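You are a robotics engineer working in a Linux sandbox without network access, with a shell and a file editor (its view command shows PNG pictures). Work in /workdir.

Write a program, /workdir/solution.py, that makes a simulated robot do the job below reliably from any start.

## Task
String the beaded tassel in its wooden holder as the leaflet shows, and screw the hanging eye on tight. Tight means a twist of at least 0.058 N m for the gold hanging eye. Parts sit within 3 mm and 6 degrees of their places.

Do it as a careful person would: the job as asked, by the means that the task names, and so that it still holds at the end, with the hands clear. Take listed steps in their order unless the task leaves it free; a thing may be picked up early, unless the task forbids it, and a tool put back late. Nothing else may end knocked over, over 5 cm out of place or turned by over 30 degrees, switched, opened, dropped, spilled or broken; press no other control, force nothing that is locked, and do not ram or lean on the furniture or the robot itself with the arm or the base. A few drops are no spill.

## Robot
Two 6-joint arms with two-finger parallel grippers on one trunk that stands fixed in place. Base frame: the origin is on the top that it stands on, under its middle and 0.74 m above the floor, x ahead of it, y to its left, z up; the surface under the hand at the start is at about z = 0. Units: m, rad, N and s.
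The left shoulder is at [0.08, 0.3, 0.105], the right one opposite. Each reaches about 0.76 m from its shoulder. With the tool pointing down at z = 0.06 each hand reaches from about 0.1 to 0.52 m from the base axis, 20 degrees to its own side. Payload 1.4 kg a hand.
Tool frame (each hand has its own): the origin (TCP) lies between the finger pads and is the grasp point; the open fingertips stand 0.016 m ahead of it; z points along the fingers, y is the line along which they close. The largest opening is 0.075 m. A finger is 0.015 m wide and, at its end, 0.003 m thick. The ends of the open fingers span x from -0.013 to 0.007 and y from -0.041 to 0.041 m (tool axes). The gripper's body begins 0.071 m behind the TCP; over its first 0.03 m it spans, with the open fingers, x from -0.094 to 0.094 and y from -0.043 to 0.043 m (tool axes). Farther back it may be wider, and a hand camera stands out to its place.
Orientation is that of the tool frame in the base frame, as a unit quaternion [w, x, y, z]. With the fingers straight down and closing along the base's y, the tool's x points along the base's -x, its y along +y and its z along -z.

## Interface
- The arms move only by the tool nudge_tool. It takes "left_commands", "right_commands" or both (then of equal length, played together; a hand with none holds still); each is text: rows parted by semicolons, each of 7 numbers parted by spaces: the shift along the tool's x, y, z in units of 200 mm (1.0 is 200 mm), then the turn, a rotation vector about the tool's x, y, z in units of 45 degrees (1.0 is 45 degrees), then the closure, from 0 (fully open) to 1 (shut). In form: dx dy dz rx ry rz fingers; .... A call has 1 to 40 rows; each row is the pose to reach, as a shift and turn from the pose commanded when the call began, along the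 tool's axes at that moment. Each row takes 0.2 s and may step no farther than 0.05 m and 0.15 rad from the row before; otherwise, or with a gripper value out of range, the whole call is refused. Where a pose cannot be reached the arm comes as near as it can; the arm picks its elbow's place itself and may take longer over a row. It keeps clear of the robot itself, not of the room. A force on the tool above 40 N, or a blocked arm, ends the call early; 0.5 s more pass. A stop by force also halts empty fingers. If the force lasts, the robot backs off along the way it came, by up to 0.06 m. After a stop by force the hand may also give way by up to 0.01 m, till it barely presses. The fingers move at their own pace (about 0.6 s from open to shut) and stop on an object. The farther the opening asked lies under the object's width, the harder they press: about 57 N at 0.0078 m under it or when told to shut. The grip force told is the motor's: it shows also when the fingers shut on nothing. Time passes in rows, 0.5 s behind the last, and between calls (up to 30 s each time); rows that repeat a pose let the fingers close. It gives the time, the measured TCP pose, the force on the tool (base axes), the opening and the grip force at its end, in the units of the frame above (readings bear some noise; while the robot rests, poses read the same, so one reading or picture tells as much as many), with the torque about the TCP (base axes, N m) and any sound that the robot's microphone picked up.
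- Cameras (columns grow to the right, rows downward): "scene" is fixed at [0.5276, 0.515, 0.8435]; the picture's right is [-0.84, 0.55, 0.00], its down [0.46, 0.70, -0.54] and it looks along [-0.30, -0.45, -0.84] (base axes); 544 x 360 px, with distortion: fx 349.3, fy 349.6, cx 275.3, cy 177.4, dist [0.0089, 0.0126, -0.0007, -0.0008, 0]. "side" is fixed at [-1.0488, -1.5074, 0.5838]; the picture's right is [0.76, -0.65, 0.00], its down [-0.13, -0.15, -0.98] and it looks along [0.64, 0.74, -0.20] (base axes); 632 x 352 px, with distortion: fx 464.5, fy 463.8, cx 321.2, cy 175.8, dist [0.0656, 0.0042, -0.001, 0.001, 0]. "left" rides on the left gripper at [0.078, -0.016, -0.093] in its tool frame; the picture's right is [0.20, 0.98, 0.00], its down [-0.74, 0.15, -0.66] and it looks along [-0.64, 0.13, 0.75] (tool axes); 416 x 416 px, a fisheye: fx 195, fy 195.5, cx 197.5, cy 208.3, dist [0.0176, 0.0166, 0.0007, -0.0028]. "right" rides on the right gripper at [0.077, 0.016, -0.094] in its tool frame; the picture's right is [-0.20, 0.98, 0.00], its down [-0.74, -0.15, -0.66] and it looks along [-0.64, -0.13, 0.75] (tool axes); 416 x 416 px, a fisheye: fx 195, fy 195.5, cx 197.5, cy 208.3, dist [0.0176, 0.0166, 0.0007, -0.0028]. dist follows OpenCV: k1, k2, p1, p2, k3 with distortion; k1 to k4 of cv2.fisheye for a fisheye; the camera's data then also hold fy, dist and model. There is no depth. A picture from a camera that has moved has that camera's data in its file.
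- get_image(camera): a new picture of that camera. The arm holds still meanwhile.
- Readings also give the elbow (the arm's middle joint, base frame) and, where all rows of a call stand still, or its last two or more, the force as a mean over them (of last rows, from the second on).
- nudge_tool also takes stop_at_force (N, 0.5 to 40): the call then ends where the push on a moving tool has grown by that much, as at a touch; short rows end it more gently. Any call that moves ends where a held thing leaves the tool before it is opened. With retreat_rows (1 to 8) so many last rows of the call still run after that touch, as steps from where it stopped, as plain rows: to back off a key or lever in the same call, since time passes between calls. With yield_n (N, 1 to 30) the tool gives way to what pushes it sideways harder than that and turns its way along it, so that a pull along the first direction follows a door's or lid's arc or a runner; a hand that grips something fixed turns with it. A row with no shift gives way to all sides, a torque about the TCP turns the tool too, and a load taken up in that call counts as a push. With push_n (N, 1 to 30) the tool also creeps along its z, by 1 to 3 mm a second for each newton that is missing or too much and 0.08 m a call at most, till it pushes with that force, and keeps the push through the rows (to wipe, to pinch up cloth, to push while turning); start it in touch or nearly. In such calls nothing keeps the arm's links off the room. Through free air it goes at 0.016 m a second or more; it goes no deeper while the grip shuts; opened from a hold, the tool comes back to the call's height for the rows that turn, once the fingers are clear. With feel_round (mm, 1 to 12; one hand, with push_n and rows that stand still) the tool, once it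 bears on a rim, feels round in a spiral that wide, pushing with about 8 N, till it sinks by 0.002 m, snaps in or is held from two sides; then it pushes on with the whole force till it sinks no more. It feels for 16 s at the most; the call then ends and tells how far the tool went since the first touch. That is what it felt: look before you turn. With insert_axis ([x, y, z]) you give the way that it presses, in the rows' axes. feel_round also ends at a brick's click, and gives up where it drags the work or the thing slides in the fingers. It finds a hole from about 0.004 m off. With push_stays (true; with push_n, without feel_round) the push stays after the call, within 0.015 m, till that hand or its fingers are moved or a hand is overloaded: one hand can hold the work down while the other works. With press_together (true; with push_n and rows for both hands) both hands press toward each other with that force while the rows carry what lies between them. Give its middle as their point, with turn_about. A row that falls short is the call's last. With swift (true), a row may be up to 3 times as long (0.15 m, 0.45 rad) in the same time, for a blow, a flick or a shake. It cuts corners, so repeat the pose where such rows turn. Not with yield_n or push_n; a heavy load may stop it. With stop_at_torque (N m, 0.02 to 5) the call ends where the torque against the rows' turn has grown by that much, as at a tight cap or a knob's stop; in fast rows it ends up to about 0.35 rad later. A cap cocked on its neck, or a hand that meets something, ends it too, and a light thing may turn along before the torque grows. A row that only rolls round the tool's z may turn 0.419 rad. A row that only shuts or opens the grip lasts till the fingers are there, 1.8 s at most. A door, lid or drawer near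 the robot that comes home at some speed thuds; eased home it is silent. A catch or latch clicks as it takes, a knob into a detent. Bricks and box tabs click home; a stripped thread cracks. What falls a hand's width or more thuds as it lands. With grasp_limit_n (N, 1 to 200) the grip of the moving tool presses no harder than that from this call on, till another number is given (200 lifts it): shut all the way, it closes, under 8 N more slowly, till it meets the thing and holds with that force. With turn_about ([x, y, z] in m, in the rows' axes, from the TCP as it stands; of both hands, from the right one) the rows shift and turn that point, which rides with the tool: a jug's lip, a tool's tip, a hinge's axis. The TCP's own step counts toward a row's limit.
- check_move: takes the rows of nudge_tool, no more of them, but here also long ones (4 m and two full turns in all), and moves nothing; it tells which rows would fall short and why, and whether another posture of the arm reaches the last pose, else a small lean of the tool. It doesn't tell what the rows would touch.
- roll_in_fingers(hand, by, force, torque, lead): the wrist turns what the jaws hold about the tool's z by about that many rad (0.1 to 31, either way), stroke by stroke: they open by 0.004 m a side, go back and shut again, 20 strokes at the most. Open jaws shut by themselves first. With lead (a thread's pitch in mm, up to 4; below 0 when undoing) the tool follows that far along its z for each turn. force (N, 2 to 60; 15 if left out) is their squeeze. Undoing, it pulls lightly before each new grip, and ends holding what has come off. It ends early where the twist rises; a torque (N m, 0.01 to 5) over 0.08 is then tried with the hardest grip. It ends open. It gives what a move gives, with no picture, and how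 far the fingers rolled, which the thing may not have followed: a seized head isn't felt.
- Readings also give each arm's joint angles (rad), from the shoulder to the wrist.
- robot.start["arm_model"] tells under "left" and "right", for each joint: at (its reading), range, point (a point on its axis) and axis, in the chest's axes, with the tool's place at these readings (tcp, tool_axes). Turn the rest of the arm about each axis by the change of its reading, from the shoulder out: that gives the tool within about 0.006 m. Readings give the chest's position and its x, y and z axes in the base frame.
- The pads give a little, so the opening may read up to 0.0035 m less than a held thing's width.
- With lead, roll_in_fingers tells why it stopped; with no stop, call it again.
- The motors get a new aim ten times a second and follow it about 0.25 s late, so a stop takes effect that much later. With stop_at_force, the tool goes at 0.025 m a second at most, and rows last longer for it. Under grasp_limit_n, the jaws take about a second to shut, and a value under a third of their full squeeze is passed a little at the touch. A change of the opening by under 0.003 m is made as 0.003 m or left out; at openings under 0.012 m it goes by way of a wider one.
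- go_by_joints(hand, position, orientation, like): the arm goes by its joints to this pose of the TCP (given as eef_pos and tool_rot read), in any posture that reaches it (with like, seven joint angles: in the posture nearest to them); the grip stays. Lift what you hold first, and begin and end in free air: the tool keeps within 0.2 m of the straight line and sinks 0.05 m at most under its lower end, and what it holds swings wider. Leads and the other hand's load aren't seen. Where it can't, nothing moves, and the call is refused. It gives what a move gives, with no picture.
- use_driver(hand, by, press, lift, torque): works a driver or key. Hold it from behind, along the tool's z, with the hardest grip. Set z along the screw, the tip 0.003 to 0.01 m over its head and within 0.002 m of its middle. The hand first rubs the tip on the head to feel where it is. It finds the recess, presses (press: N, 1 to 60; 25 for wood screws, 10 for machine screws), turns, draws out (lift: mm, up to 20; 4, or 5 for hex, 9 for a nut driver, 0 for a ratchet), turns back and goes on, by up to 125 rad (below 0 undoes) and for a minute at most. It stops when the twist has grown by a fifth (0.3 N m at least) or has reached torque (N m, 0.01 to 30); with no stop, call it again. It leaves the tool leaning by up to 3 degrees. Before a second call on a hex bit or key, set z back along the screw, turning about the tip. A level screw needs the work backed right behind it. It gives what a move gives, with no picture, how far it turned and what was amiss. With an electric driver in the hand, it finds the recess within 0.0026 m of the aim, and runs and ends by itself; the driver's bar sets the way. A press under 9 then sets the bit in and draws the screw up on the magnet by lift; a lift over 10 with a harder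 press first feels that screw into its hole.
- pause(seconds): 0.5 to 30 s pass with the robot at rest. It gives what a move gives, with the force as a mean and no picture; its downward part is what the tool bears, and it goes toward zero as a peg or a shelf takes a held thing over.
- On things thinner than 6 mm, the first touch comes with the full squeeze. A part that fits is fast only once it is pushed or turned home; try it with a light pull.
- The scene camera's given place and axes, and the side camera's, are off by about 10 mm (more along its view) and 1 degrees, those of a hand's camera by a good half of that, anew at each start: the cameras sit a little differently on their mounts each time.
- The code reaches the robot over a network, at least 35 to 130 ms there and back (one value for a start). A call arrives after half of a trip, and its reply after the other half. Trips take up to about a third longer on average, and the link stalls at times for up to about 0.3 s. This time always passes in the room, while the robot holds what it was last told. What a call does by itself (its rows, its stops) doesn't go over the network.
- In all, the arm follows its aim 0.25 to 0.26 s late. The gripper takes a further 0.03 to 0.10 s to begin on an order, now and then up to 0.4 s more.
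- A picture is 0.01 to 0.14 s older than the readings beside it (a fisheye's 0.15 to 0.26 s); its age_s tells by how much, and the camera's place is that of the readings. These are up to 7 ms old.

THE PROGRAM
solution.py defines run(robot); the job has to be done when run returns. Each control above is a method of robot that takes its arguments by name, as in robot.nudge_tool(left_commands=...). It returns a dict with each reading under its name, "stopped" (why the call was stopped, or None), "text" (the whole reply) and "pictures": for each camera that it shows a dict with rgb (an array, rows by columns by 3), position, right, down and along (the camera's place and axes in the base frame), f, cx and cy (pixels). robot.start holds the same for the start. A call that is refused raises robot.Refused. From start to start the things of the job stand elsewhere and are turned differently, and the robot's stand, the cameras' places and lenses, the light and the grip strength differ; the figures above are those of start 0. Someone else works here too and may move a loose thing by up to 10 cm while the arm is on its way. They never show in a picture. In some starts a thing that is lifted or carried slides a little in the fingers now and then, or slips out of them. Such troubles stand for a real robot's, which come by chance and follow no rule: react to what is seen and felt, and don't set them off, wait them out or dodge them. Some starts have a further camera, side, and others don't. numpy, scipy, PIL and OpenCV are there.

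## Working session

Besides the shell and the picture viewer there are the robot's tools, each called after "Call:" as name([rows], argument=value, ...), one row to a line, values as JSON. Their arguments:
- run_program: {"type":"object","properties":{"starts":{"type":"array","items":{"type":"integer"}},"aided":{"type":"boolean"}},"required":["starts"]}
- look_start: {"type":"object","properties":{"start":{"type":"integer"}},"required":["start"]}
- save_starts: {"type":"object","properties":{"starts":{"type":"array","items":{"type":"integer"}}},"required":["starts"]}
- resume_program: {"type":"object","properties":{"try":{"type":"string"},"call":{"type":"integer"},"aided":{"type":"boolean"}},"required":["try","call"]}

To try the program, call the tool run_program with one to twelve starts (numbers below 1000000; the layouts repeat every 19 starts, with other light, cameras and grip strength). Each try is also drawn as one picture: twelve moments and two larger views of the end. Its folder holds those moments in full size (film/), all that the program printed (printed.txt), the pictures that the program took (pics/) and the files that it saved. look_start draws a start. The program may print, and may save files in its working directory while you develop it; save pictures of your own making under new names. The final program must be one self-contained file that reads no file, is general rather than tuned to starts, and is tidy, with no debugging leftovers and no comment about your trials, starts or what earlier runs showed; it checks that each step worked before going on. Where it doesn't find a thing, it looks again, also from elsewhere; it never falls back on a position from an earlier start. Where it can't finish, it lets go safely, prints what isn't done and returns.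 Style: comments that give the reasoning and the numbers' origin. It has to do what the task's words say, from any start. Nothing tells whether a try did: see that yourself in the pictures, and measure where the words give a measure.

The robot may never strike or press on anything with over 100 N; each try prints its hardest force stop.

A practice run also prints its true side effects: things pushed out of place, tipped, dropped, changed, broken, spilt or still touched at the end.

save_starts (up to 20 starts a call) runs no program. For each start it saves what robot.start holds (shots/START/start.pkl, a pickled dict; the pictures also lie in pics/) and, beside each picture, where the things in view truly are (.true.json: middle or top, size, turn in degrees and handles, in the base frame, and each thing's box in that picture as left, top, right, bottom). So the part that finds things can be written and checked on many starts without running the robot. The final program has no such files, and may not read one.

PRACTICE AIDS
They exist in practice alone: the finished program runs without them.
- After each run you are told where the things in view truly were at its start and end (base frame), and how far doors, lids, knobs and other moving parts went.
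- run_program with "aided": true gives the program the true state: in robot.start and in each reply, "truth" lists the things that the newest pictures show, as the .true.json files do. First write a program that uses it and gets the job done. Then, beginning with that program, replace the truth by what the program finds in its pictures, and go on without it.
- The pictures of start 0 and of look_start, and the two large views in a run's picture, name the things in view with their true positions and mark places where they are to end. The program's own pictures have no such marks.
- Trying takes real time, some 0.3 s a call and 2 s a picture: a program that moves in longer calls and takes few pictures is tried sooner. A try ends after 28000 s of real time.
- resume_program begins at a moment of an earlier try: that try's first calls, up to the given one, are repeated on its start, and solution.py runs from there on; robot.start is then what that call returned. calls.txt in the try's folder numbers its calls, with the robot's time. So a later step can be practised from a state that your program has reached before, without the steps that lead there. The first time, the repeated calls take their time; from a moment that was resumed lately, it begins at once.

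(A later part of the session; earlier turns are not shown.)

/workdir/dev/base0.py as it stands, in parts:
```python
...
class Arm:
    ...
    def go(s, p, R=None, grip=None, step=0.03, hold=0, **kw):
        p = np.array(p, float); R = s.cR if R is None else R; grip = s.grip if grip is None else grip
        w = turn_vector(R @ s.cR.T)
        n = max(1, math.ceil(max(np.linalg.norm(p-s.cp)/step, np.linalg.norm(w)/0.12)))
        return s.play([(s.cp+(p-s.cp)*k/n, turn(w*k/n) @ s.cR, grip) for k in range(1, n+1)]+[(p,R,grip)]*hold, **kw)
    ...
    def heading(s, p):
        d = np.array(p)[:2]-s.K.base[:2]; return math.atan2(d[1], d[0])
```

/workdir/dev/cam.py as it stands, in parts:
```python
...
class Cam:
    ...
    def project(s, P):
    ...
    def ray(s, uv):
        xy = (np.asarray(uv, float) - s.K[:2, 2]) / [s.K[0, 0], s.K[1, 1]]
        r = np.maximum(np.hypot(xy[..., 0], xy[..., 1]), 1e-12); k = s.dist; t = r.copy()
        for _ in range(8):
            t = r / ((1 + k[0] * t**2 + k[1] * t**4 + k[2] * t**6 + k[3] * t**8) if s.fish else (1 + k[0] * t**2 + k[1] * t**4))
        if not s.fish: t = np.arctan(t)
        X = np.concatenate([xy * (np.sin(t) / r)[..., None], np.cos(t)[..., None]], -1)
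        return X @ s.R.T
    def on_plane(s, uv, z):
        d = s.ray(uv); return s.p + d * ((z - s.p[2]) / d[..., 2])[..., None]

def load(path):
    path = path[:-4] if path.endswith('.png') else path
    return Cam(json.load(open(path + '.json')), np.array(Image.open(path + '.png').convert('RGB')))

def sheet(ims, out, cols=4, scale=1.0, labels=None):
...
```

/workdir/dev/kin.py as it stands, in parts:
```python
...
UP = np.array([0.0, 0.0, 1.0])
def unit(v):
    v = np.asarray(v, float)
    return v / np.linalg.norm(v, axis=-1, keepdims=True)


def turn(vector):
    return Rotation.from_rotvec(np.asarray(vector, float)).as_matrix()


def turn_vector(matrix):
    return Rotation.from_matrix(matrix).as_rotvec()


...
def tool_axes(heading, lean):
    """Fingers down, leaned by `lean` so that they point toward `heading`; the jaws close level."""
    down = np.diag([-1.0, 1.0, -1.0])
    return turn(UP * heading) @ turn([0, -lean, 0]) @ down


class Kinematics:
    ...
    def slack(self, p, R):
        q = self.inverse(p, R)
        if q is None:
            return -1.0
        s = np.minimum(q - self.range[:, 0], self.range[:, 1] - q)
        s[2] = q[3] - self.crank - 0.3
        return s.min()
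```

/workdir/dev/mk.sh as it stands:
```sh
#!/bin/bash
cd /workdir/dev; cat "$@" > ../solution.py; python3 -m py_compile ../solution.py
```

View /workdir/v/a.png

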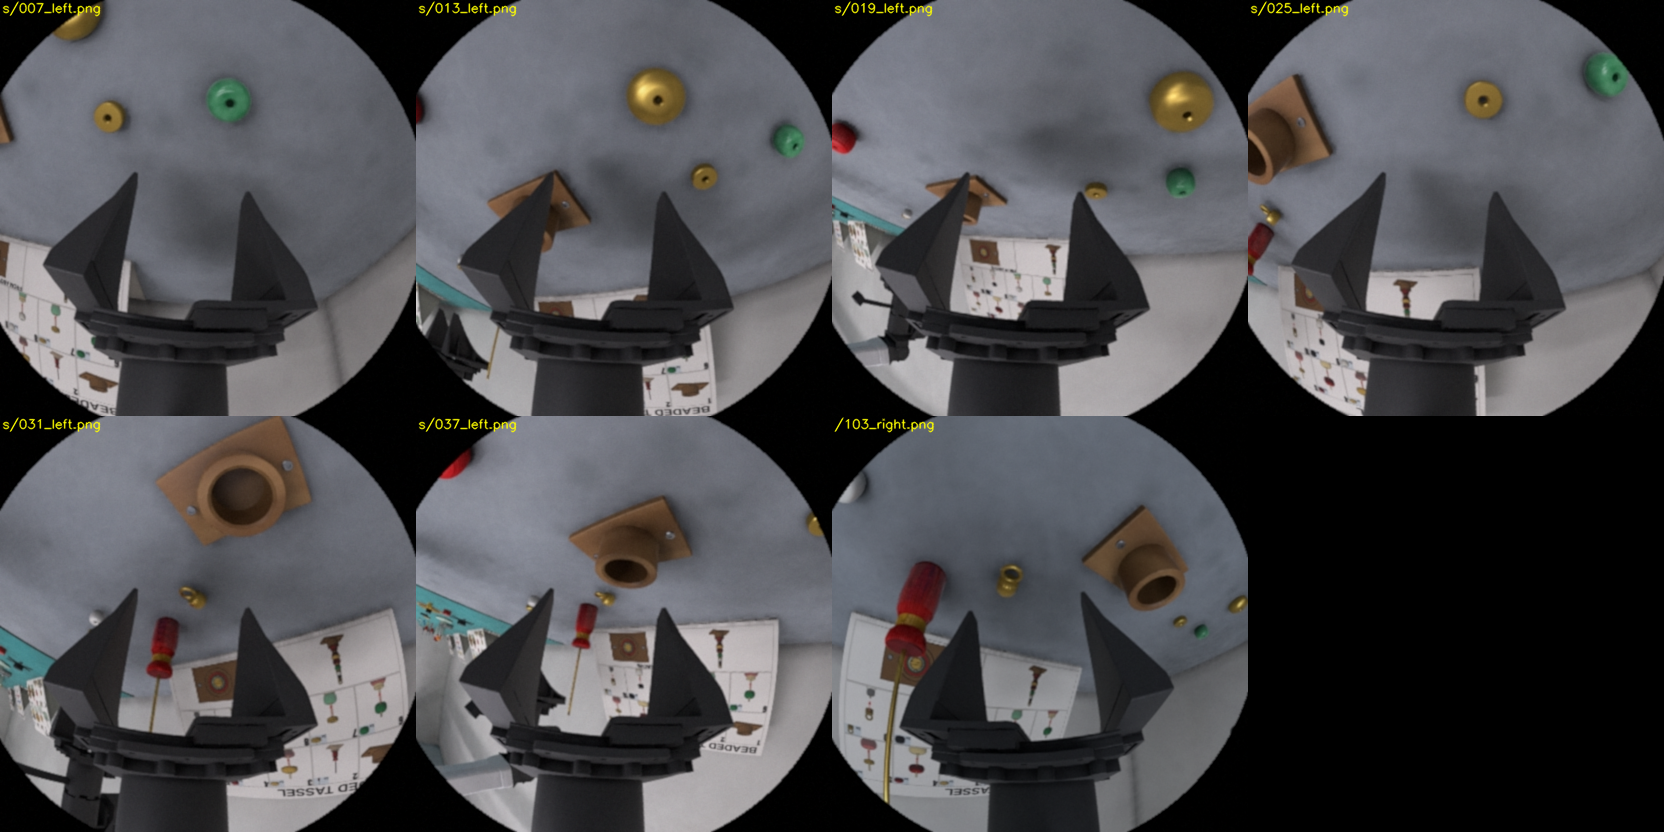

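```bash
cd /workdir/dev; cat >> cam.py <<'EOF'

def crop(c, u, v, half, scale):
    im = c.rgb if hasattr(c,'rgb') else c
    M = np.array([[1/scale,0,u-half+0.5/scale],[0,1/scale,v-half+0.5/scale]],np.float32)
    return cv2.warpAffine(im,M,(int(2*half*scale),)*2,flags=cv2.INTER_CUBIC|cv2.WARP_INVERSE_MAP)

def virtual(c, d, up, half, n=400):
    """pinhole view along d; half = tan of half angle"""
    d=unit(d); r=unit(np.cross(d,up)); dn=np.cross(d,r)
    g=np.linspace(-half,half,n); X,Y=np.meshgrid(g,g)
    uv=c.project(c.p+d+X[...,None]*r+Y[...,None]*dn).astype(np.float32)
    return cv2.remap(c.rgb,uv[...,0],uv[...,1],cv2.INTER_CUBIC)
EOF
python3 -c "
from cam import *
b='../runs/004_start4/pics/'
ims=[crop(load(b+'007_left'),229,100,33,6),crop(load(b+'013_left'),241,96,33,6),crop(load(b+'019_left'),349,100,33,6),crop(load(b+'025_left'),236,100,33,6),
crop(load(b+'031_left'),240,75,66,3),crop(load(b+'031_left'),192,181,22,9),crop(load(b+'103_right'),178,164,22,9),crop(load(b+'103_right'),85,195,66,3)]
sheet(ims,'../v/a.png',4,1.0)
"
```

```text
(no output)
```

View /workdir/v/a.png

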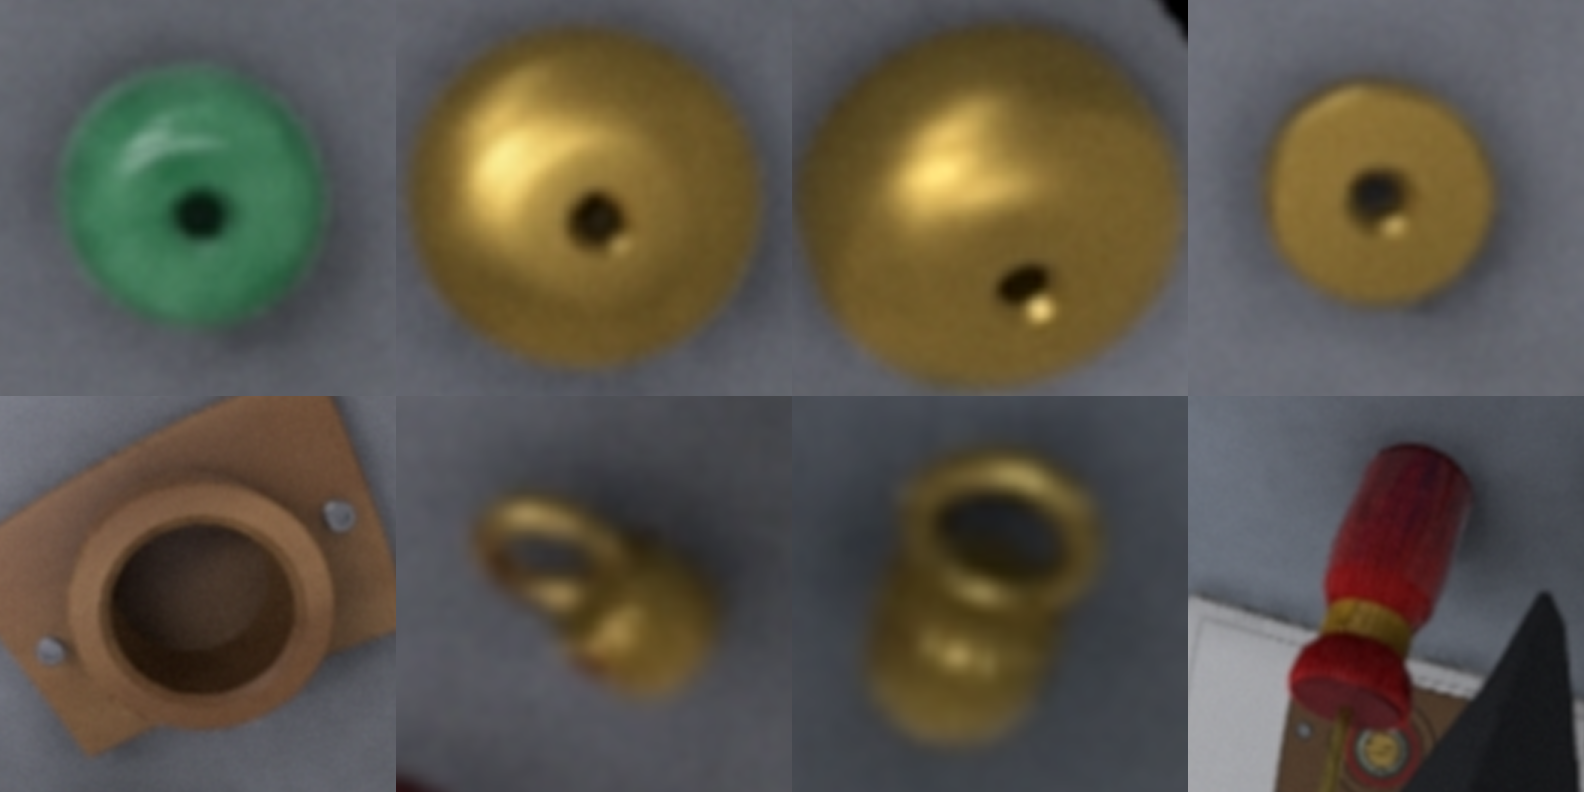

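```bash
cd /workdir/dev; cat > e3.py <<'EOF'
import pickle
def run(robot):
    L = Arm(robot, 'left'); Rr = Arm(robot,'right'); log=[]
    def shot(A,tag=''):
        r=robot.get_image(camera=A.hand)
        log.append(dict(hand=A.hand,tag=tag,pic=r['pictures'][A.hand],truth=r.get('truth'),q=A.q,p=A.p,R=A.R,cp=A.cp,cR=A.cR,F=A.F,T=A.T,gap=A.gap,all={k:v for k,v in A.r.items() if k not in('pictures','truth','text')}))
    rng=np.random.default_rng(int(robot.start['left_eef_pos'][2]*1e4))
    T=robot.start['truth']
    sk=np.array([t['centre'] for t in T if 'skirt' in t['name']][0]); leaf=np.array([t['centre'] for t in T if 'leaflet' in t['name']][0])
    for A in (L,Rr):
        sg=1 if A.hand=='left' else -1
        A.go(A.cp+[-0.01,0,0.04]); A.go([0.33,0.29*sg,0.26],tool_axes(0,0.45))
    for A in (L,Rr):
        sg=1 if A.hand=='left' else -1
        n=0
        while n<26:
            p=np.array([rng.uniform(0.2,0.40),sg*rng.uniform(-0.05,0.3),rng.choice([0.08,0.14,0.24])])
            R=tool_axes(A.heading(p)+rng.uniform(-0.7,0.7),rng.uniform(0,0.6))
            if A.K.slack(p,R)<0.05: continue
            pts=[a+B@np.array(o) for a,B in [(A.cp+(p-A.cp)*t,turn(turn_vector(R@A.cR.T)*t)@A.cR) for t in np.linspace(0,1,8)] for o in ([0,0,0],[0.09,0,-0.08],[-0.06,0,-0.09])]
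            if min(np.hypot(*(x-sk)[:2]) if x[2]<0.22 else 1 for x in pts)<0.085 or min(x[2] for x in pts)<0.06 or max(x[0] for x in pts)>leaf[0]-0.14: continue
            if min(A.K.slack(A.cp+(p-A.cp)*t,turn(turn_vector(R@A.cR.T)*t)@A.cR) for t in np.linspace(0,1,8))<0.0: continue
            A.go(p,R,hold=2); shot(A); n+=1
        A.go([*A.cp[:2],0.26],tool_axes(A.heading(A.cp),0.6)); A.go([0.33,0.29*sg,0.26],tool_axes(0,0.45))
    # the left gripper seen by the right camera
    L.go([0.30,0.07,0.25],tool_axes(-0.75,0.5)); Rr.go([0.25,-0.07,0.29],tool_axes(0.85,0.8)); shot(Rr,'grip')
    Rr.go([0.22,-0.06,0.24],tool_axes(0.85,1.2)); shot(Rr,'grip')
    L.go([0.30,0.07,0.25],tool_axes(-1.6,0.8)); shot(Rr,'grip')
    L.go([0.30,0.07,0.25],tool_axes(-1.9,1.3),grip=0.7); shot(Rr,'grip')
    L.go([0.30,0.07,0.25],tool_axes(-0.5,0.8),grip=0.7); shot(Rr,'grip')
    pickle.dump(dict(log=log,start={k:v for k,v in robot.start.items()}),open('log.pkl','wb'))
EOF
./mk.sh kin.py base0.py e3.py
```

```text
(no output)
```

Call:
run_program(starts=[10,29,48], aided=true)

```text
start 10: the program ran to its end; ended at 159 s after 123 calls; force stops 0; side effects: none; picture: runs/005_start10/film.png
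truly, at the start (base frame, m): red tassel skirt middle [0.08, -0.023, 0.099], turned 85.0 degrees; gold bell cap middle [0.399, -0.024, 0.008], turned -17.0 degrees; red cord mould middle [0.336, -0.236, 0.012], turned 163.0 degrees; gold spacer ring middle [0.199, -0.197, 0.005], turned 86.0 degrees; green bead middle [0.297, 0.221, 0.011], turned 159.0 degrees; gold spacer ring middle [0.276, 0.155, 0.005], turned -41.0 degrees; white bead middle [0.197, -0.125, 0.009], turned 27.0 degrees; black bead middle [0.41, 0.316, 0.008], turned 159.0 degrees; gold hanging eye middle [0.488, -0.274, 0.009], turned 83.0 degrees; beaded tassel leaflet middle [0.635, -0.107, 0.133], turned -88.0 degrees
truly, at the end (base frame, m): red tassel skirt middle [0.08, -0.023, 0.099], turned 85.0 degrees; gold bell cap middle [0.399, -0.024, 0.008], turned -17.0 degrees; red cord mould middle [0.262, -0.273, 0.012], turned 162.0 degrees; gold spacer ring middle [0.199, -0.197, 0.005], turned 86.0 degrees; green bead middle [0.297, 0.221, 0.011], turned 159.0 degrees; gold spacer ring middle [0.276, 0.155, 0.005], turned -41.0 degrees; white bead middle [0.197, -0.125, 0.009], turned 27.0 degrees; black bead middle [0.41, 0.316, 0.008], turned 159.0 degrees; gold hanging eye middle [0.488, -0.274, 0.009], turned 83.0 degrees; beaded tassel leaflet middle [0.635, -0.107, 0.133], turned -88.0 degrees

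start 29: the program ran to its end; ended at 150 s after 123 calls; force stops 0; side effects: none; picture: runs/005_start29/film.png
truly, at the start (base frame, m): red tassel skirt middle [0.08, -0.023, 0.099], turned 85.0 degrees; gold bell cap middle [0.399, -0.024, 0.008], turned -17.0 degrees; red cord mould middle [0.336, -0.236, 0.012], turned 163.0 degrees; gold spacer ring middle [0.199, -0.197, 0.005], turned 86.0 degrees; green bead middle [0.297, 0.221, 0.011], turned 159.0 degrees; gold spacer ring middle [0.276, 0.155, 0.005], turned -41.0 degrees; white bead middle [0.197, -0.125, 0.009], turned 27.0 degrees; black bead middle [0.41, 0.316, 0.008], turned 159.0 degrees; gold hanging eye middle [0.488, -0.274, 0.009], turned 83.0 degrees; beaded tassel leaflet middle [0.635, -0.107, 0.133], turned -88.0 degrees
truly, at the end (base frame, m): red tassel skirt middle [0.08, -0.023, 0.099], turned 85.0 degrees; gold bell cap middle [0.399, -0.024, 0.008], turned -17.0 degrees; red cord mould middle [0.336, -0.236, 0.012], turned 163.0 degrees; gold spacer ring middle [0.199, -0.197, 0.005], turned 86.0 degrees; green bead middle [0.297, 0.221, 0.011], turned 159.0 degrees; gold spacer ring middle [0.276, 0.155, 0.005], turned -41.0 degrees; white bead middle [0.197, -0.125, 0.009], turned 27.0 degrees; black bead middle [0.41, 0.316, 0.008], turned 159.0 degrees; gold hanging eye middle [0.488, -0.274, 0.009], turned 83.0 degrees; beaded tassel leaflet middle [0.635, -0.107, 0.133], turned -88.0 degrees

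start 48: the program ran to its end; ended at 153 s after 123 calls; force stops 0; side effects: none; picture: runs/005_start48/film.png
truly, at the start (base frame, m): red tassel skirt middle [0.08, -0.023, 0.099], turned 85.0 degrees; gold bell cap middle [0.399, -0.024, 0.008], turned -17.0 degrees; red cord mould middle [0.336, -0.236, 0.012], turned 163.0 degrees; gold spacer ring middle [0.199, -0.197, 0.005], turned 86.0 degrees; green bead middle [0.297, 0.221, 0.011], turned 159.0 degrees; gold spacer ring middle [0.276, 0.155, 0.005], turned -41.0 degrees; white bead middle [0.197, -0.125, 0.009], turned 27.0 degrees; black bead middle [0.41, 0.316, 0.008], turned 159.0 degrees; gold hanging eye middle [0.488, -0.274, 0.009], turned 83.0 degrees; beaded tassel leaflet middle [0.635, -0.107, 0.133], turned -88.0 degrees
truly, at the end (base frame, m): red tassel skirt middle [0.08, -0.023, 0.099], turned 85.0 degrees; gold bell cap middle [0.399, -0.024, 0.008], turned -17.0 degrees; red cord mould middle [0.336, -0.236, 0.012], turned 163.0 degrees; gold spacer ring middle [0.199, -0.197, 0.005], turned 86.0 degrees; green bead middle [0.297, 0.221, 0.011], turned 159.0 degrees; gold spacer ring middle [0.276, 0.155, 0.005], turned -41.0 degrees; white bead middle [0.197, -0.125, 0.009], turned 27.0 degrees; black bead middle [0.41, 0.316, 0.008], turned 159.0 degrees; gold hanging eye middle [0.488, -0.274, 0.009], turned 83.0 degrees; beaded tassel leaflet middle [0.635, -0.107, 0.133], turned -88.0 degrees
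```

```bash
cd /workdir/dev; ls ../runs/005_start10; python3 -c "
from cam import *
d=pickle.load(open('../runs/005_start29/log.pkl','rb'))
g=[e for e in d['log'] if e['tag']=='grip']
ims=[]
for e in g:
    c=Cam(e['pic']); im=cv2.resize((255*(c.rgb/255.)**0.6).astype(np.uint8),None,fx=2,fy=2,interpolation=cv2.INTER_CUBIC)
    a=e['all']; q=a['left_tool_rot']; R=Rotation.from_quat([q[1],q[2],q[3],q[0]]).as_matrix(); p=np.array(a['left_eef_pos'])
    for x in np.arange(-0.1,0.101,0.02):
        for z in np.arange(-0.2,0.021,0.02):
            u=c.project(p+R@[x,0,z])*2+0.5
            cv2.circle(im,tuple(np.round(u).astype(int)),2,(255,255,0) if abs(x)<1e-6 or abs(z)<1e-6 else (0,255,255),-1)
    ims.append(im[:,:,:])
sheet([ims[i] for i in (0,1,2,4)],'../v/a.png',2,0.9)
print(d['log'][3]['truth'][:2])
"
```

```text
calls.txt
film
film.png
log.pkl
pics
printed.txt
solution.py
[{'name': 'red tassel skirt', 'centre': [0.08, -0.023, 0.099], 'size': [0.036, 0.036, 0.198], 'yaw': 85.0, 'tilt': 0, 'foot_top_z': [0.0, 0.198]}, {'name': 'gold bell cap', 'centre': [0.399, -0.024, 0.008], 'size': [0.04, 0.04, 0.016], 'yaw': -17.0, 'tilt': 0, 'foot_top_z': [0.0, 0.016]}]
```

View /workdir/v/a.png

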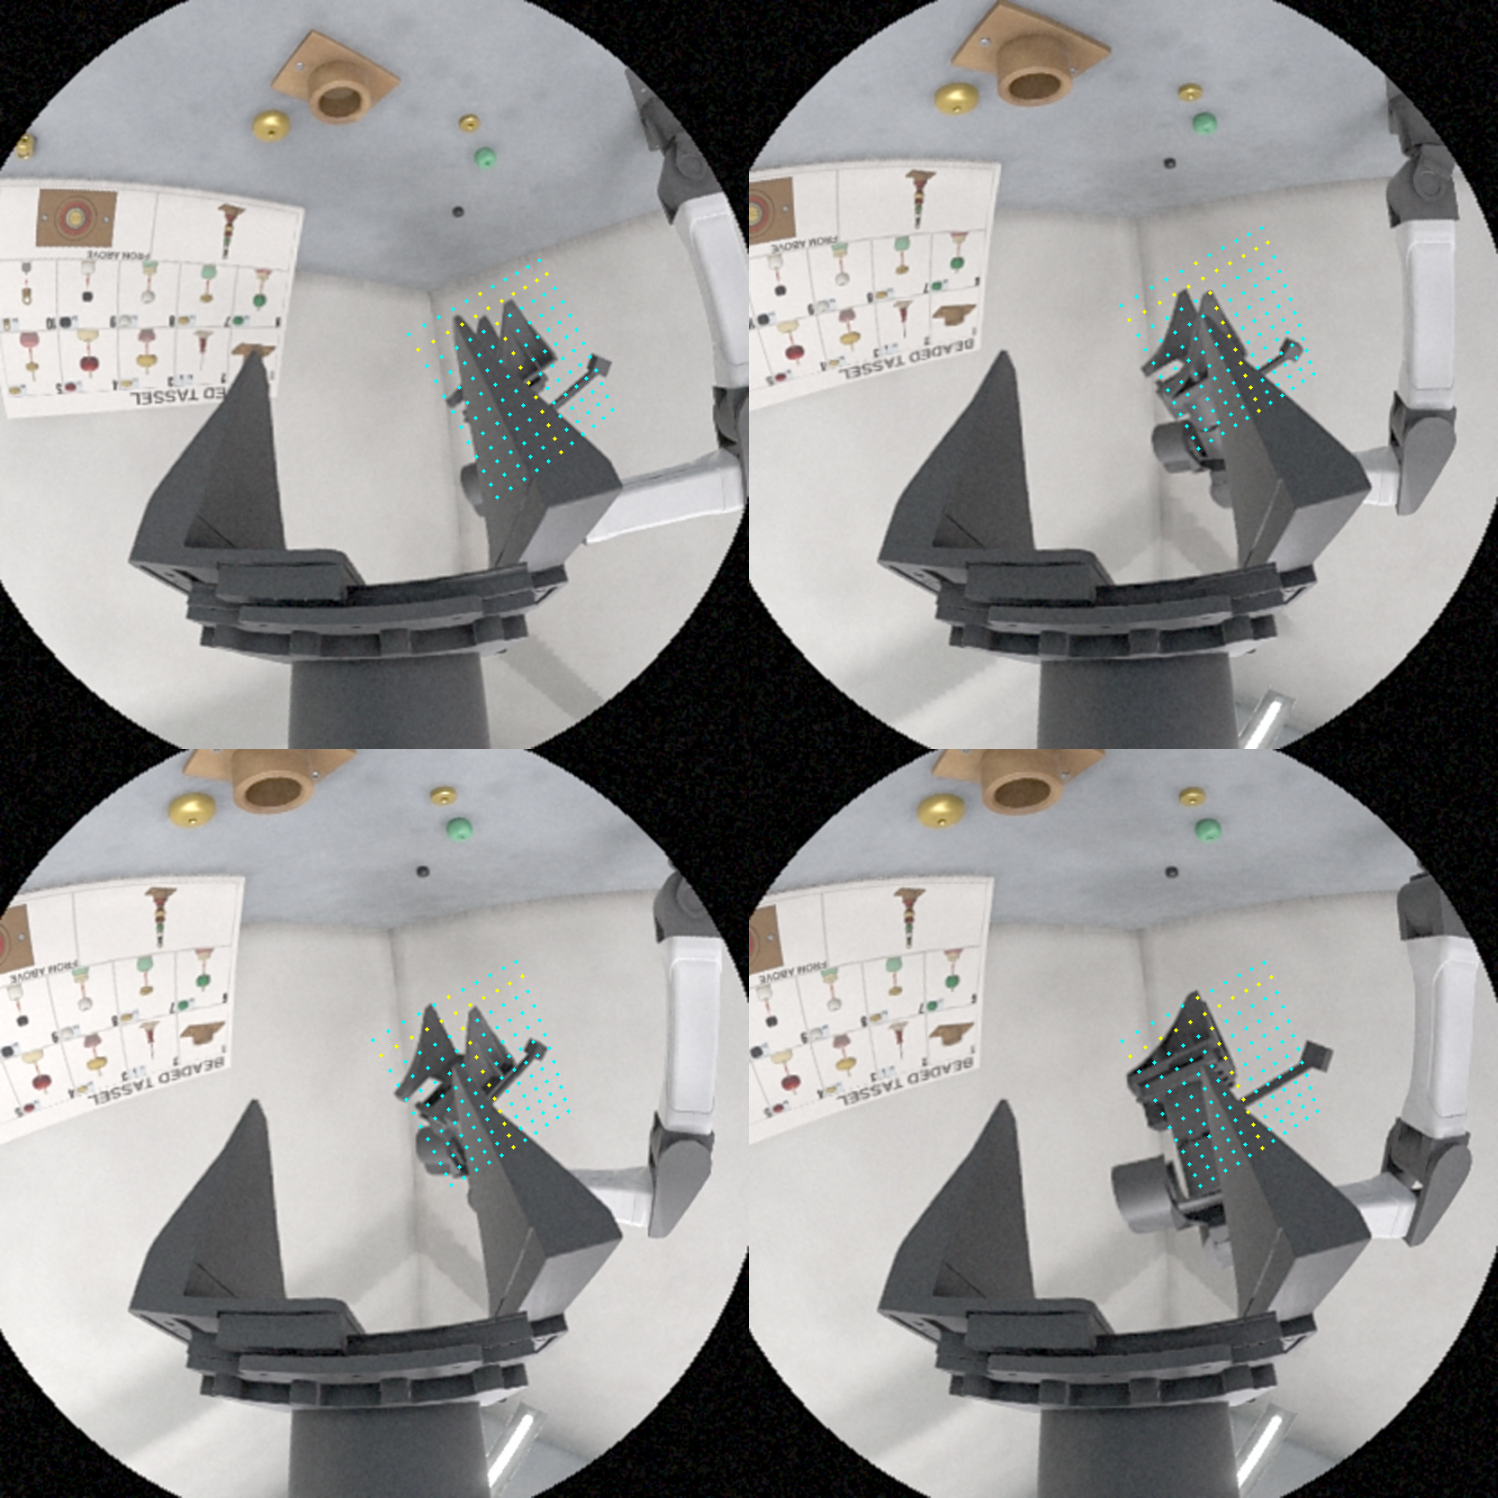

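```bash
cd /workdir/dev; cat > t_pose.py <<'EOF'
from cam import *
import itertools,sys
np.set_printoptions(precision=2,suppress=True,linewidth=170)
def corners(t):
    s=np.array(t['size'])/2; C=np.array(list(itertools.product([-1,1],repeat=3)))*s
    return np.array(t['centre'])+C@turn(UP*np.radians(t['yaw'])).T
def boxres(c,truth):
    out=[]
    for t in truth:
        if 'box' not in t or t['tilt']!=0 or 'leaflet' in t['name'] or 'skirt' in t['name']: continue
        uv=c.project(corners(t)); b=np.r_[uv.min(0),uv.max(0)]
        if np.linalg.norm((b[:2]+b[2:])/2-c.K[:2,2])>215: continue
        out.append(b-np.array(t['box']))
    return np.array(out).reshape(-1,4)
if __name__=='__main__':
  d=pickle.load(open(sys.argv[1],'rb'))
  for e in d['log'][:52:3]:
    c=Cam(e['pic']); p0,R0=c.p.copy(),c.R.copy()
    def f(x):
        c.p=p0+x[:3]*1e-3; c.R=turn(np.radians(x[3:]))@R0
        return np.r_[boxres(c,[t for t in e['truth'] if t['name'] in names or 0]).ravel()]
    tr=[t for t in e['truth'] if len(boxres(c,[t]))]
    def f(x):
        c.p=p0+x[:3]*1e-3; c.R=turn(np.radians(x[3:]))@R0
        out=[]
        for t in tr:
            uv=c.project(corners(t)); out+=list(np.r_[uv.min(0),uv.max(0)]-np.array(t['box']))
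        return np.r_[out,x/np.array([30,30,30,10,10,10])]
    r=least_squares(f,np.zeros(6)); 
    print(e['hand'],len(tr),r.x,'res',r.fun[:-6].reshape(-1,4).mean(0) if len(tr) else 0,r.fun[:-6].std().round(2))
EOF
python3 t_pose.py ../runs/005_start29/log.pkl
```

```text
left 0 [0. 0. 0. 0. 0. 0.] res 0 nan
left 0 [0. 0. 0. 0. 0. 0.] res 0 nan
left 0 [0. 0. 0. 0. 0. 0.] res 0 nan
left 0 [0. 0. 0. 0. 0. 0.] res 0 nan
left 0 [0. 0. 0. 0. 0. 0.] res 0 nan
left 0 [0. 0. 0. 0. 0. 0.] res 0 nan
left 0 [0. 0. 0. 0. 0. 0.] res 0 nan
left 0 [0. 0. 0. 0. 0. 0.] res 0 nan
left 0 [0. 0. 0. 0. 0. 0.] res 0 nan
right 0 [0. 0. 0. 0. 0. 0.] res 0 nan
right 0 [0. 0. 0. 0. 0. 0.] res 0 nan
right 0 [0. 0. 0. 0. 0. 0.] res 0 nan
right 0 [0. 0. 0. 0. 0. 0.] res 0 nan
right 0 [0. 0. 0. 0. 0. 0.] res 0 nan
right 0 [0. 0. 0. 0. 0. 0.] res 0 nan
right 0 [0. 0. 0. 0. 0. 0.] res 0 nan
right 0 [0. 0. 0. 0. 0. 0.] res 0 nan
right 0 [0. 0. 0. 0. 0. 0.] res 0 nan
numpy/_core/_methods.py:222: RuntimeWarning: Degrees of freedom <= 0 for slice
  ret = _var(a, axis=axis, dtype=dtype, out=out, ddof=ddof,
numpy/_core/_methods.py:180: RuntimeWarning: invalid value encountered in divide
  arrmean = um.true_divide(arrmean, div, out=arrmean,
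numpy/_core/_methods.py:214: RuntimeWarning: invalid value encountered in scalar divide
  ret = ret.dtype.type(ret / rcount)
```

```bash
cd /workdir/dev; cat > t_col.py <<'EOF'
from cam import *
np.set_printoptions(precision=2,suppress=True,linewidth=170)
from collections import defaultdict
D=defaultdict(list); Ts=[]
for s in range(19):
  for cn in ('left','right','scene'):
    c=load(f'../shots/{s}/pics/000_{cn}.png'); T=json.load(open(f'../shots/{s}/pics/000_{cn}.true.json'))['things']
    im=c.rgb.astype(float); H,W=im.shape[:2]
    for t in T:
        if 'box' not in t or 'leaflet' in t['name'] or 'skirt' in t['name']: continue
        b=np.array(t['box']); u,v=(b[:2]+b[2:])/2; r=(b[2:]-b[:2]).min()/2
        if u-2*r<0 or v-2*r<0 or u+2*r>W or v+2*r>H or (cn!='scene' and np.hypot(u-197,v-208)>200): continue
        Y,X=np.mgrid[:H,:W]; d=np.hypot(X-u+.5,Y-v+.5)
        tab=np.median(im[(d>1.4*r)&(d<2.2*r)],0); col=np.median(im[(d<0.55*r)],0)
        Ts.append(tab); D[t['name']].append(col/tab)
Ts=np.array(Ts); print('table',np.percentile(Ts.mean(1),[0,5,50,95,100]), np.percentile(Ts[:,0]/Ts[:,1],[0,5,50,95,100]),np.percentile(Ts[:,2]/Ts[:,1],[0,5,50,95,100]))
for k,v in D.items():
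    v=np.array(v); s=v.sum(1)
    print(k,len(v),'L',np.percentile(s/3,[0,10,50,90,100]),'rg',np.percentile((v[:,0]-v[:,1])/s,[0,10,50,90,100]),'gb',np.percentile((v[:,1]-v[:,2])/s,[0,10,50,90,100]))
c=load('../runs/004_start4/pics/037_left'); im=c.rgb.astype(float); tab=np.median(im[40:70,150:250].reshape(-1,3),0)
for nm,(u,v) in dict(plate=(175,122),cup=(212,128),rim=(212,166),inside=(212,150),skirt=(170,198),finger=(90,250),leaf=(300,300)).items():
    x=im[v-1:v+2,u-1:u+2].reshape(-1,3).mean(0)/tab; print(nm,x.mean().round(2),((x[0]-x[1])/x.sum()).round(2),((x[1]-x[2])/x.sum()).round(2))
EOF
python3 t_col.py
```

```text
table [ 64.33  90.   113.08 142.2  154.33] [0.91 0.93 0.99 1.05 1.07] [0.96 0.97 1.04 1.09 1.11]
gold spacer ring 49 L [0.62 0.73 0.85 1.11 1.6 ] rg [0.02 0.07 0.09 0.1  0.11] gb [0.11 0.18 0.2  0.21 0.23]
black bead 26 L [0.21 0.25 0.28 0.31 0.34] rg [-0.02 -0.    0.01  0.02  0.03] gb [-0.02 -0.01  0.    0.02  0.02]
red cord mould 26 L [0.61 0.65 0.72 0.75 0.81] rg [0.49 0.5  0.56 0.58 0.6 ] gb [-0.01 -0.01 -0.    0.    0.  ]
gold bell cap 25 L [0.77 0.84 0.94 1.12 1.32] rg [0.05 0.08 0.1  0.1  0.11] gb [0.16 0.19 0.21 0.21 0.21]
green bead 21 L [0.73 0.76 0.85 0.93 0.97] rg [-0.21 -0.21 -0.19 -0.16 -0.12] gb [0.09 0.12 0.15 0.15 0.16]
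white bead 25 L [1.33 1.4  1.59 1.76 1.93] rg [0.01 0.01 0.01 0.02 0.02] gb [0.01 0.01 0.02 0.02 0.02]
gold hanging eye 26 L [0.58 0.64 0.73 0.79 1.08] rg [0.06 0.07 0.09 0.1  0.11] gb [0.12 0.14 0.18 0.2  0.21]
plate 0.71 0.14 0.11
cup 0.41 0.16 0.13
rim 0.39 0.15 0.12
inside 0.1 0.27 0.16
skirt 0.39 0.39 0.0
finger 0.28 0.01 -0.0
leaf 0.28 0.01 0.0
```

```bash
cd /workdir/dev; python3 -c "
from cam import *
b='../runs/003_start4/pics/'
g=lambda x:(255*np.clip(x/160.,0,1)**0.7).astype(np.uint8)
ims=[g(crop(load(b+n+'_left'),185,245,130,3)) for n in ('059','065','069')]
d=pickle.load(open('../runs/005_start29/log.pkl','rb'))
ims.append(g(crop(Cam(d['log'][-1]['pic']),245,185,65,6)))
sheet(ims,'../v/a.png',2,0.85)
"
```

```text
(no output)
```

View /workdir/v/a.png

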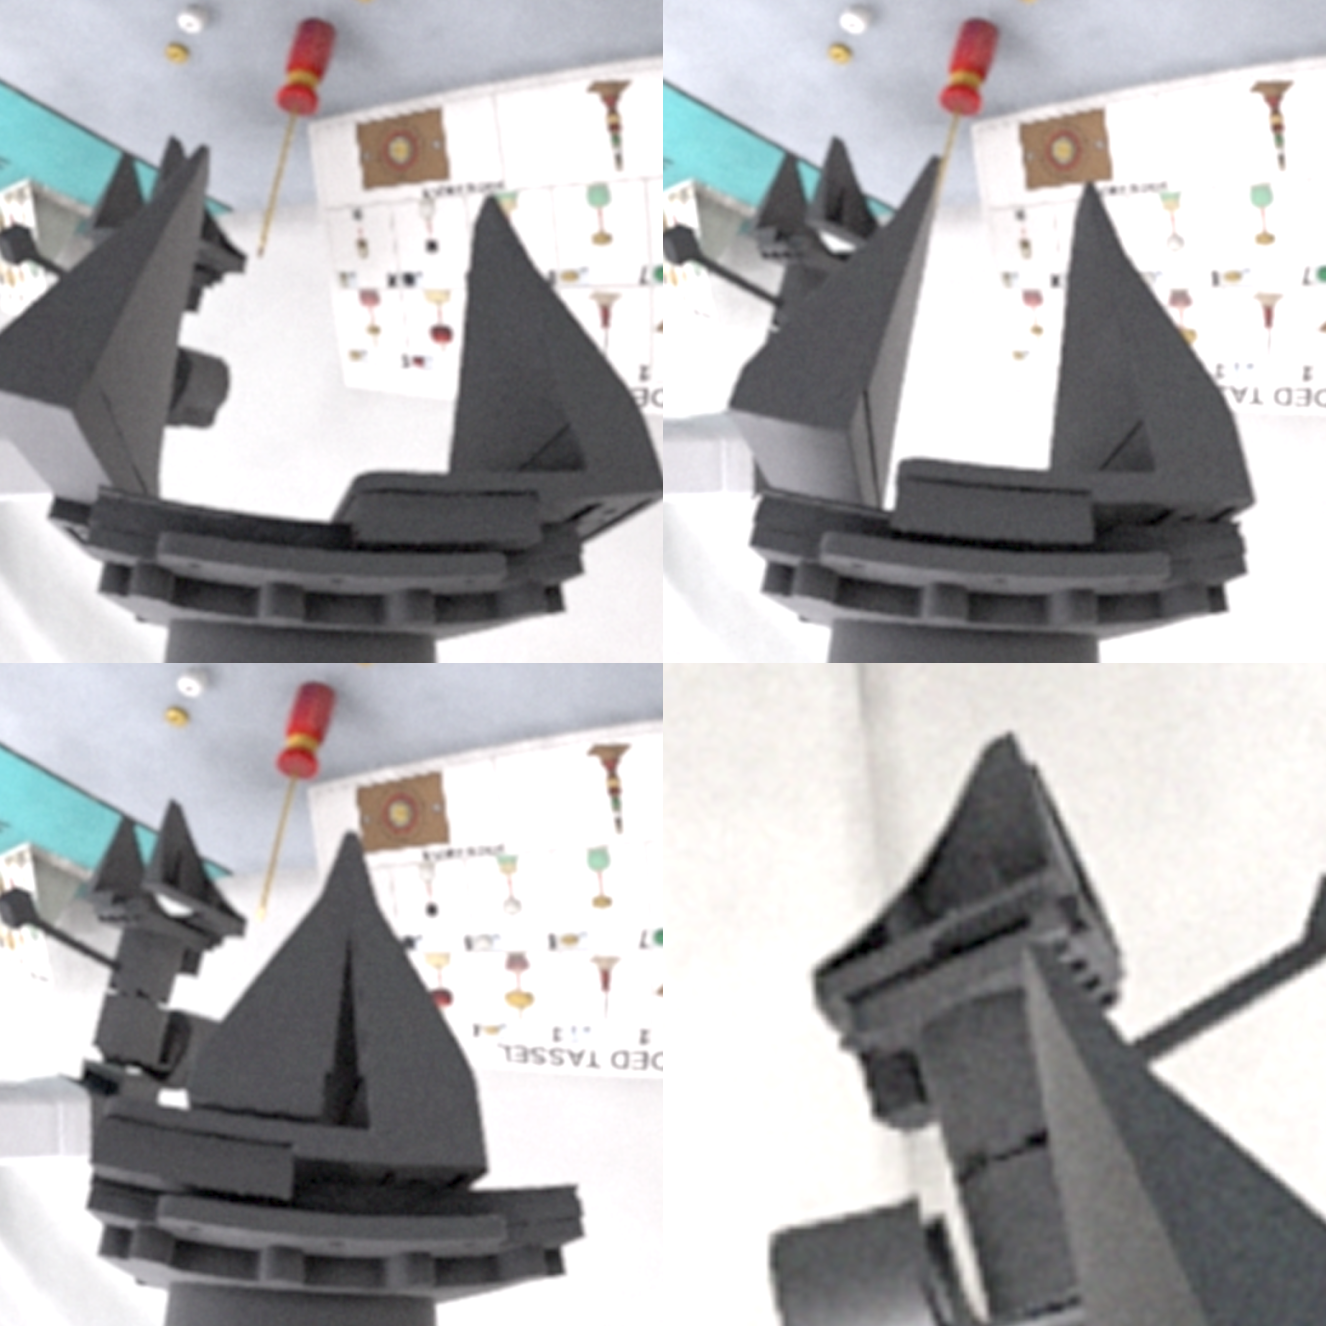

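```bash
cd /workdir/dev; cat > vis0.py <<'EOF'
from cam import *
# colour measures (weights on R,G,B relative to the table)
FEAT = dict(gold=[0.55,0.45,-1.0], red=[1,-0.5,-0.5], green=[-1,1,0], wood=[1,0,-1], white=[.33,.34,.33], black=[-.33,-.34,-.33])
def revolve(profile, n=48):
    a=np.arange(n)*2*np.pi/n
    return np.array([[r*np.cos(t),r*np.sin(t),z] for r,z in profile for t in a])
def barrel(d,h,top):
    s=np.linspace(-1,1,9); return revolve(zip(d/2*np.sqrt(1-(1-top**2)*s*s),h/2*s))
BEADS={'gold bell cap':('gold',0.040,0.016,0.6),'red cord mould':('red',0.036,0.024,0.6),'gold spacer ring':('gold',0.024,0.009,0.93),
 'green bead':('green',0.029,0.021,0.6),'white bead':('white',0.024,0.018,0.6),'black bead':('black',0.020,0.015,0.6)}
CLOUD={k:barrel(*v[1:]) for k,v in BEADS.items()}
def prep(c):
    H,W=c.rgb.shape[:2]; Y,X=np.mgrid[0:H:4,0:W:4]; uv=np.stack([X,Y],-1).astype(float)
    d=c.ray(uv); P=c.on_plane(uv,0); px=c.rgb[::4,::4].astype(float)
    m=(d[...,2]<-0.1)&(P[...,0]>0)&(P[...,0]<0.5)&(abs(P[...,1])<0.42)&(px.min(-1)>45)
    if c.fish: m&=(np.hypot(X-c.K[0,2],Y-c.K[1,2])<205)&(Y<190)
    c.table=np.median(px[m],0) if m.sum()>20 else np.array([110.,110,110])
    c.im=(c.rgb/c.table).astype(np.float32)
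    return c
def outline(c, cloud, R, t, step=2.0):
    X=cloud@R.T+t-c.p; d=unit(X.mean(0)); a=unit(np.cross(d,c.R[:,0]+0.01*c.R[:,1])); b=np.cross(d,a)
    xy=np.stack([X@a,X@b],-1)/(X@d)[:,None]*c.K[0,0]
    idx=cv2.convexHull(xy.astype(np.float32),returnPoints=False).ravel(); idx=np.r_[idx,idx[0]]
    s=np.r_[0,np.cumsum(np.linalg.norm(np.diff(xy[idx],axis=0),axis=1))]
    n=int(np.clip(s[-1]/step,24,120)); u=(np.arange(n)+0.5)*s[-1]/n
    k=np.clip(np.searchsorted(s,u)-1,0,len(idx)-2); w=((u-s[k])/(s[k+1]-s[k]))[:,None]
    M=cloud[idx[k]]*(1-w)+cloud[idx[k+1]]*w
    uv=c.project(M@R.T+t); tang=c.project((M+1e-4*unit(cloud[idx[k+1]]-cloud[idx[k]]))@R.T+t)-uv
    N=unit(np.stack([tang[:,1],-tang[:,0]],-1)); N*=np.sign(((uv-uv.mean(0))*N).sum(1).sum())
    return M,uv,N,idx[k],idx[k+1]
def edges(F, uv, N, reach):
    s=np.arange(-reach-1,reach+1.01,0.5); T=np.stack([-N[:,1],N[:,0]],-1); v=0
    for o in (-0.8,0,0.8):
        P=(uv[:,None]+s[None,:,None]*N[:,None]+o*T[:,None]).astype(np.float32)
        v=v+cv2.remap(F,P[...,0],P[...,1],cv2.INTER_CUBIC)/3
    g=v[:,:-4]-v[:,4:]; s=s[2:-2]
    k=np.clip(g.argmax(1),1,len(s)-2); i=np.arange(len(uv)); a,b,cc=g[i,k-1],g[i,k],g[i,k+1]
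    ok=(b>=a)&(b>=cc)&(b>0)
    off=s[k]+0.25*(a-cc)/np.where(ok,a-2*b+cc-1e-9,-1)
    return off,np.where(ok,b,0)
def fit_bead(c,name,t,axis_R=np.eye(3),reaches=(4,3,2,2)):
    F=(c.im@np.array(FEAT[BEADS[name][0]],np.float32)); t=np.array(t,float)
    for reach in reaches:
        M,uv,N,_,_=outline(c,CLOUD[name],axis_R,t); off,st=edges(F,uv,N,reach)
        P=M@axis_R.T+t; J=np.stack([((c.project(P+1e-5*e)-uv)*N).sum(1)/1e-5 for e in np.eye(3)],-1)
        w0=(st>0.3*np.percentile(st,75))*1.0; w=w0
        for _ in range(4):
            x=np.linalg.solve((J.T*w)@J+np.eye(3)/0.05**2,(J.T*w)@off); r=off-J@x; w=w0/(1+(r/0.5)**2)
        t+=x
    return t,(w0*(abs(r)<0.7)).mean(),np.sqrt((w*r*r).sum()/max(w.sum(),1e-6)),np.median(st)
def blobs(c):
    im=cv2.GaussianBlur(c.im,(0,0),0.7); s=im.sum(-1)+0.15; rg=(im[...,0]-im[...,1])/s; gb=(im[...,1]-im[...,2])/s; L=im.mean(-1)
    grey=(abs(rg)<0.06)&(abs(gb)<0.06)
    masks=dict(gold=(gb>0.09)&(rg>0)&(rg<0.75*gb),red=rg>0.25,green=(rg<-0.08)&(gb>0.06),white=grey&(L>1.25),black=grey&(L<0.5))
    out=[]
    for col,m in masks.items():
        n,lab,st,ce=cv2.connectedComponentsWithStats(m.astype(np.uint8))
        for k in range(1,n):
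            if 15<st[k,4]<5000: out.append((col,ce[k],np.sqrt(st[k,4]/np.pi),st[k]))
    return out
EOF
cat > t_obs.py <<'EOF'
from vis0 import *
import sys
np.set_printoptions(precision=2,suppress=True,linewidth=170)
for run in sys.argv[1:]:
  d=pickle.load(open(f'../runs/{run}/log.pkl','rb')); out=[]
  for i,e in enumerate(d['log']):
    c=prep(Cam(e['pic'])); B=blobs(c); obs=[]
    for j,t in enumerate(e['truth']):
        if t['name'] not in BEADS: continue
        P=np.array(t['centre']); P[2]=BEADS[t['name']][2]/2; uv=c.project(P); dist=np.linalg.norm(P-c.p); r=195*BEADS[t['name']][1]/2/dist
        if np.linalg.norm(uv-c.K[:2,2])>215: continue
        cand=[b for b in B if b[0]==BEADS[t['name']][0] and np.linalg.norm(b[1]-uv)<25 and 0.6<b[2]/r<1.3]
        if len(cand)!=1: continue
        u=cand[0][1]
        if np.linalg.norm(u-c.K[:2,2])>210-r or u.min()<r+2 or u.max()>414-r: continue
        X,inl,rms,st=fit_bead(c,t['name'],c.p+c.ray(u)*dist)
        if inl>0.85: obs.append((t['name'],tuple(P),(X-c.p)@c.R,inl,rms))
    out.append(dict(hand=e['hand'],q=e['q'],p=e['p'],R=e['R'],cp=e['cp'],cR=e['cR'],camp=c.p,camR=c.R,obs=obs,F=e['F'],T=e['T']))
  print([len(o['obs']) for o in out], np.median([x[4] for o in out for x in o['obs']]))
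  pickle.dump(dict(obs=out,start=d['start']),open(f'obs_{run}.pkl','wb'))
EOF
time python3 t_obs.py 005_start10 005_start29 005_start48
```

```text
[3, 5, 4, 2, 3, 4, 4, 2, 1, 3, 3, 4, 2, 0, 2, 0, 3, 1, 2, 2, 3, 2, 4, 4, 1, 3, 5, 3, 1, 0, 3, 4, 2, 4, 3, 1, 3, 3, 5, 2, 2, 4, 3, 5, 4, 3, 1, 3, 2, 4, 1, 1, 3, 4, 4, 4, 4] 0.21549288327738064
[2, 1, 5, 3, 3, 2, 6, 3, 2, 5, 3, 2, 0, 2, 2, 3, 4, 4, 4, 3, 3, 3, 5, 2, 3, 3, 2, 3, 2, 5, 4, 2, 3, 2, 6, 2, 2, 2, 1, 2, 3, 5, 4, 5, 5, 2, 2, 1, 2, 2, 7, 0, 4, 3, 4, 4, 4] 0.2000895171734001
[1, 1, 4, 1, 3, 2, 1, 1, 4, 2, 3, 4, 4, 3, 4, 3, 5, 2, 4, 1, 5, 1, 4, 4, 1, 3, 1, 4, 2, 3, 2, 0, 5, 4, 1, 5, 2, 2, 4, 2, 5, 4, 6, 3, 6, 3, 5, 1, 6, 2, 3, 3, 4, 3, 2, 2, 2] 0.2040886176336349
real	0m4.604s
user	0m4.691s
sys	0m0.211s
```

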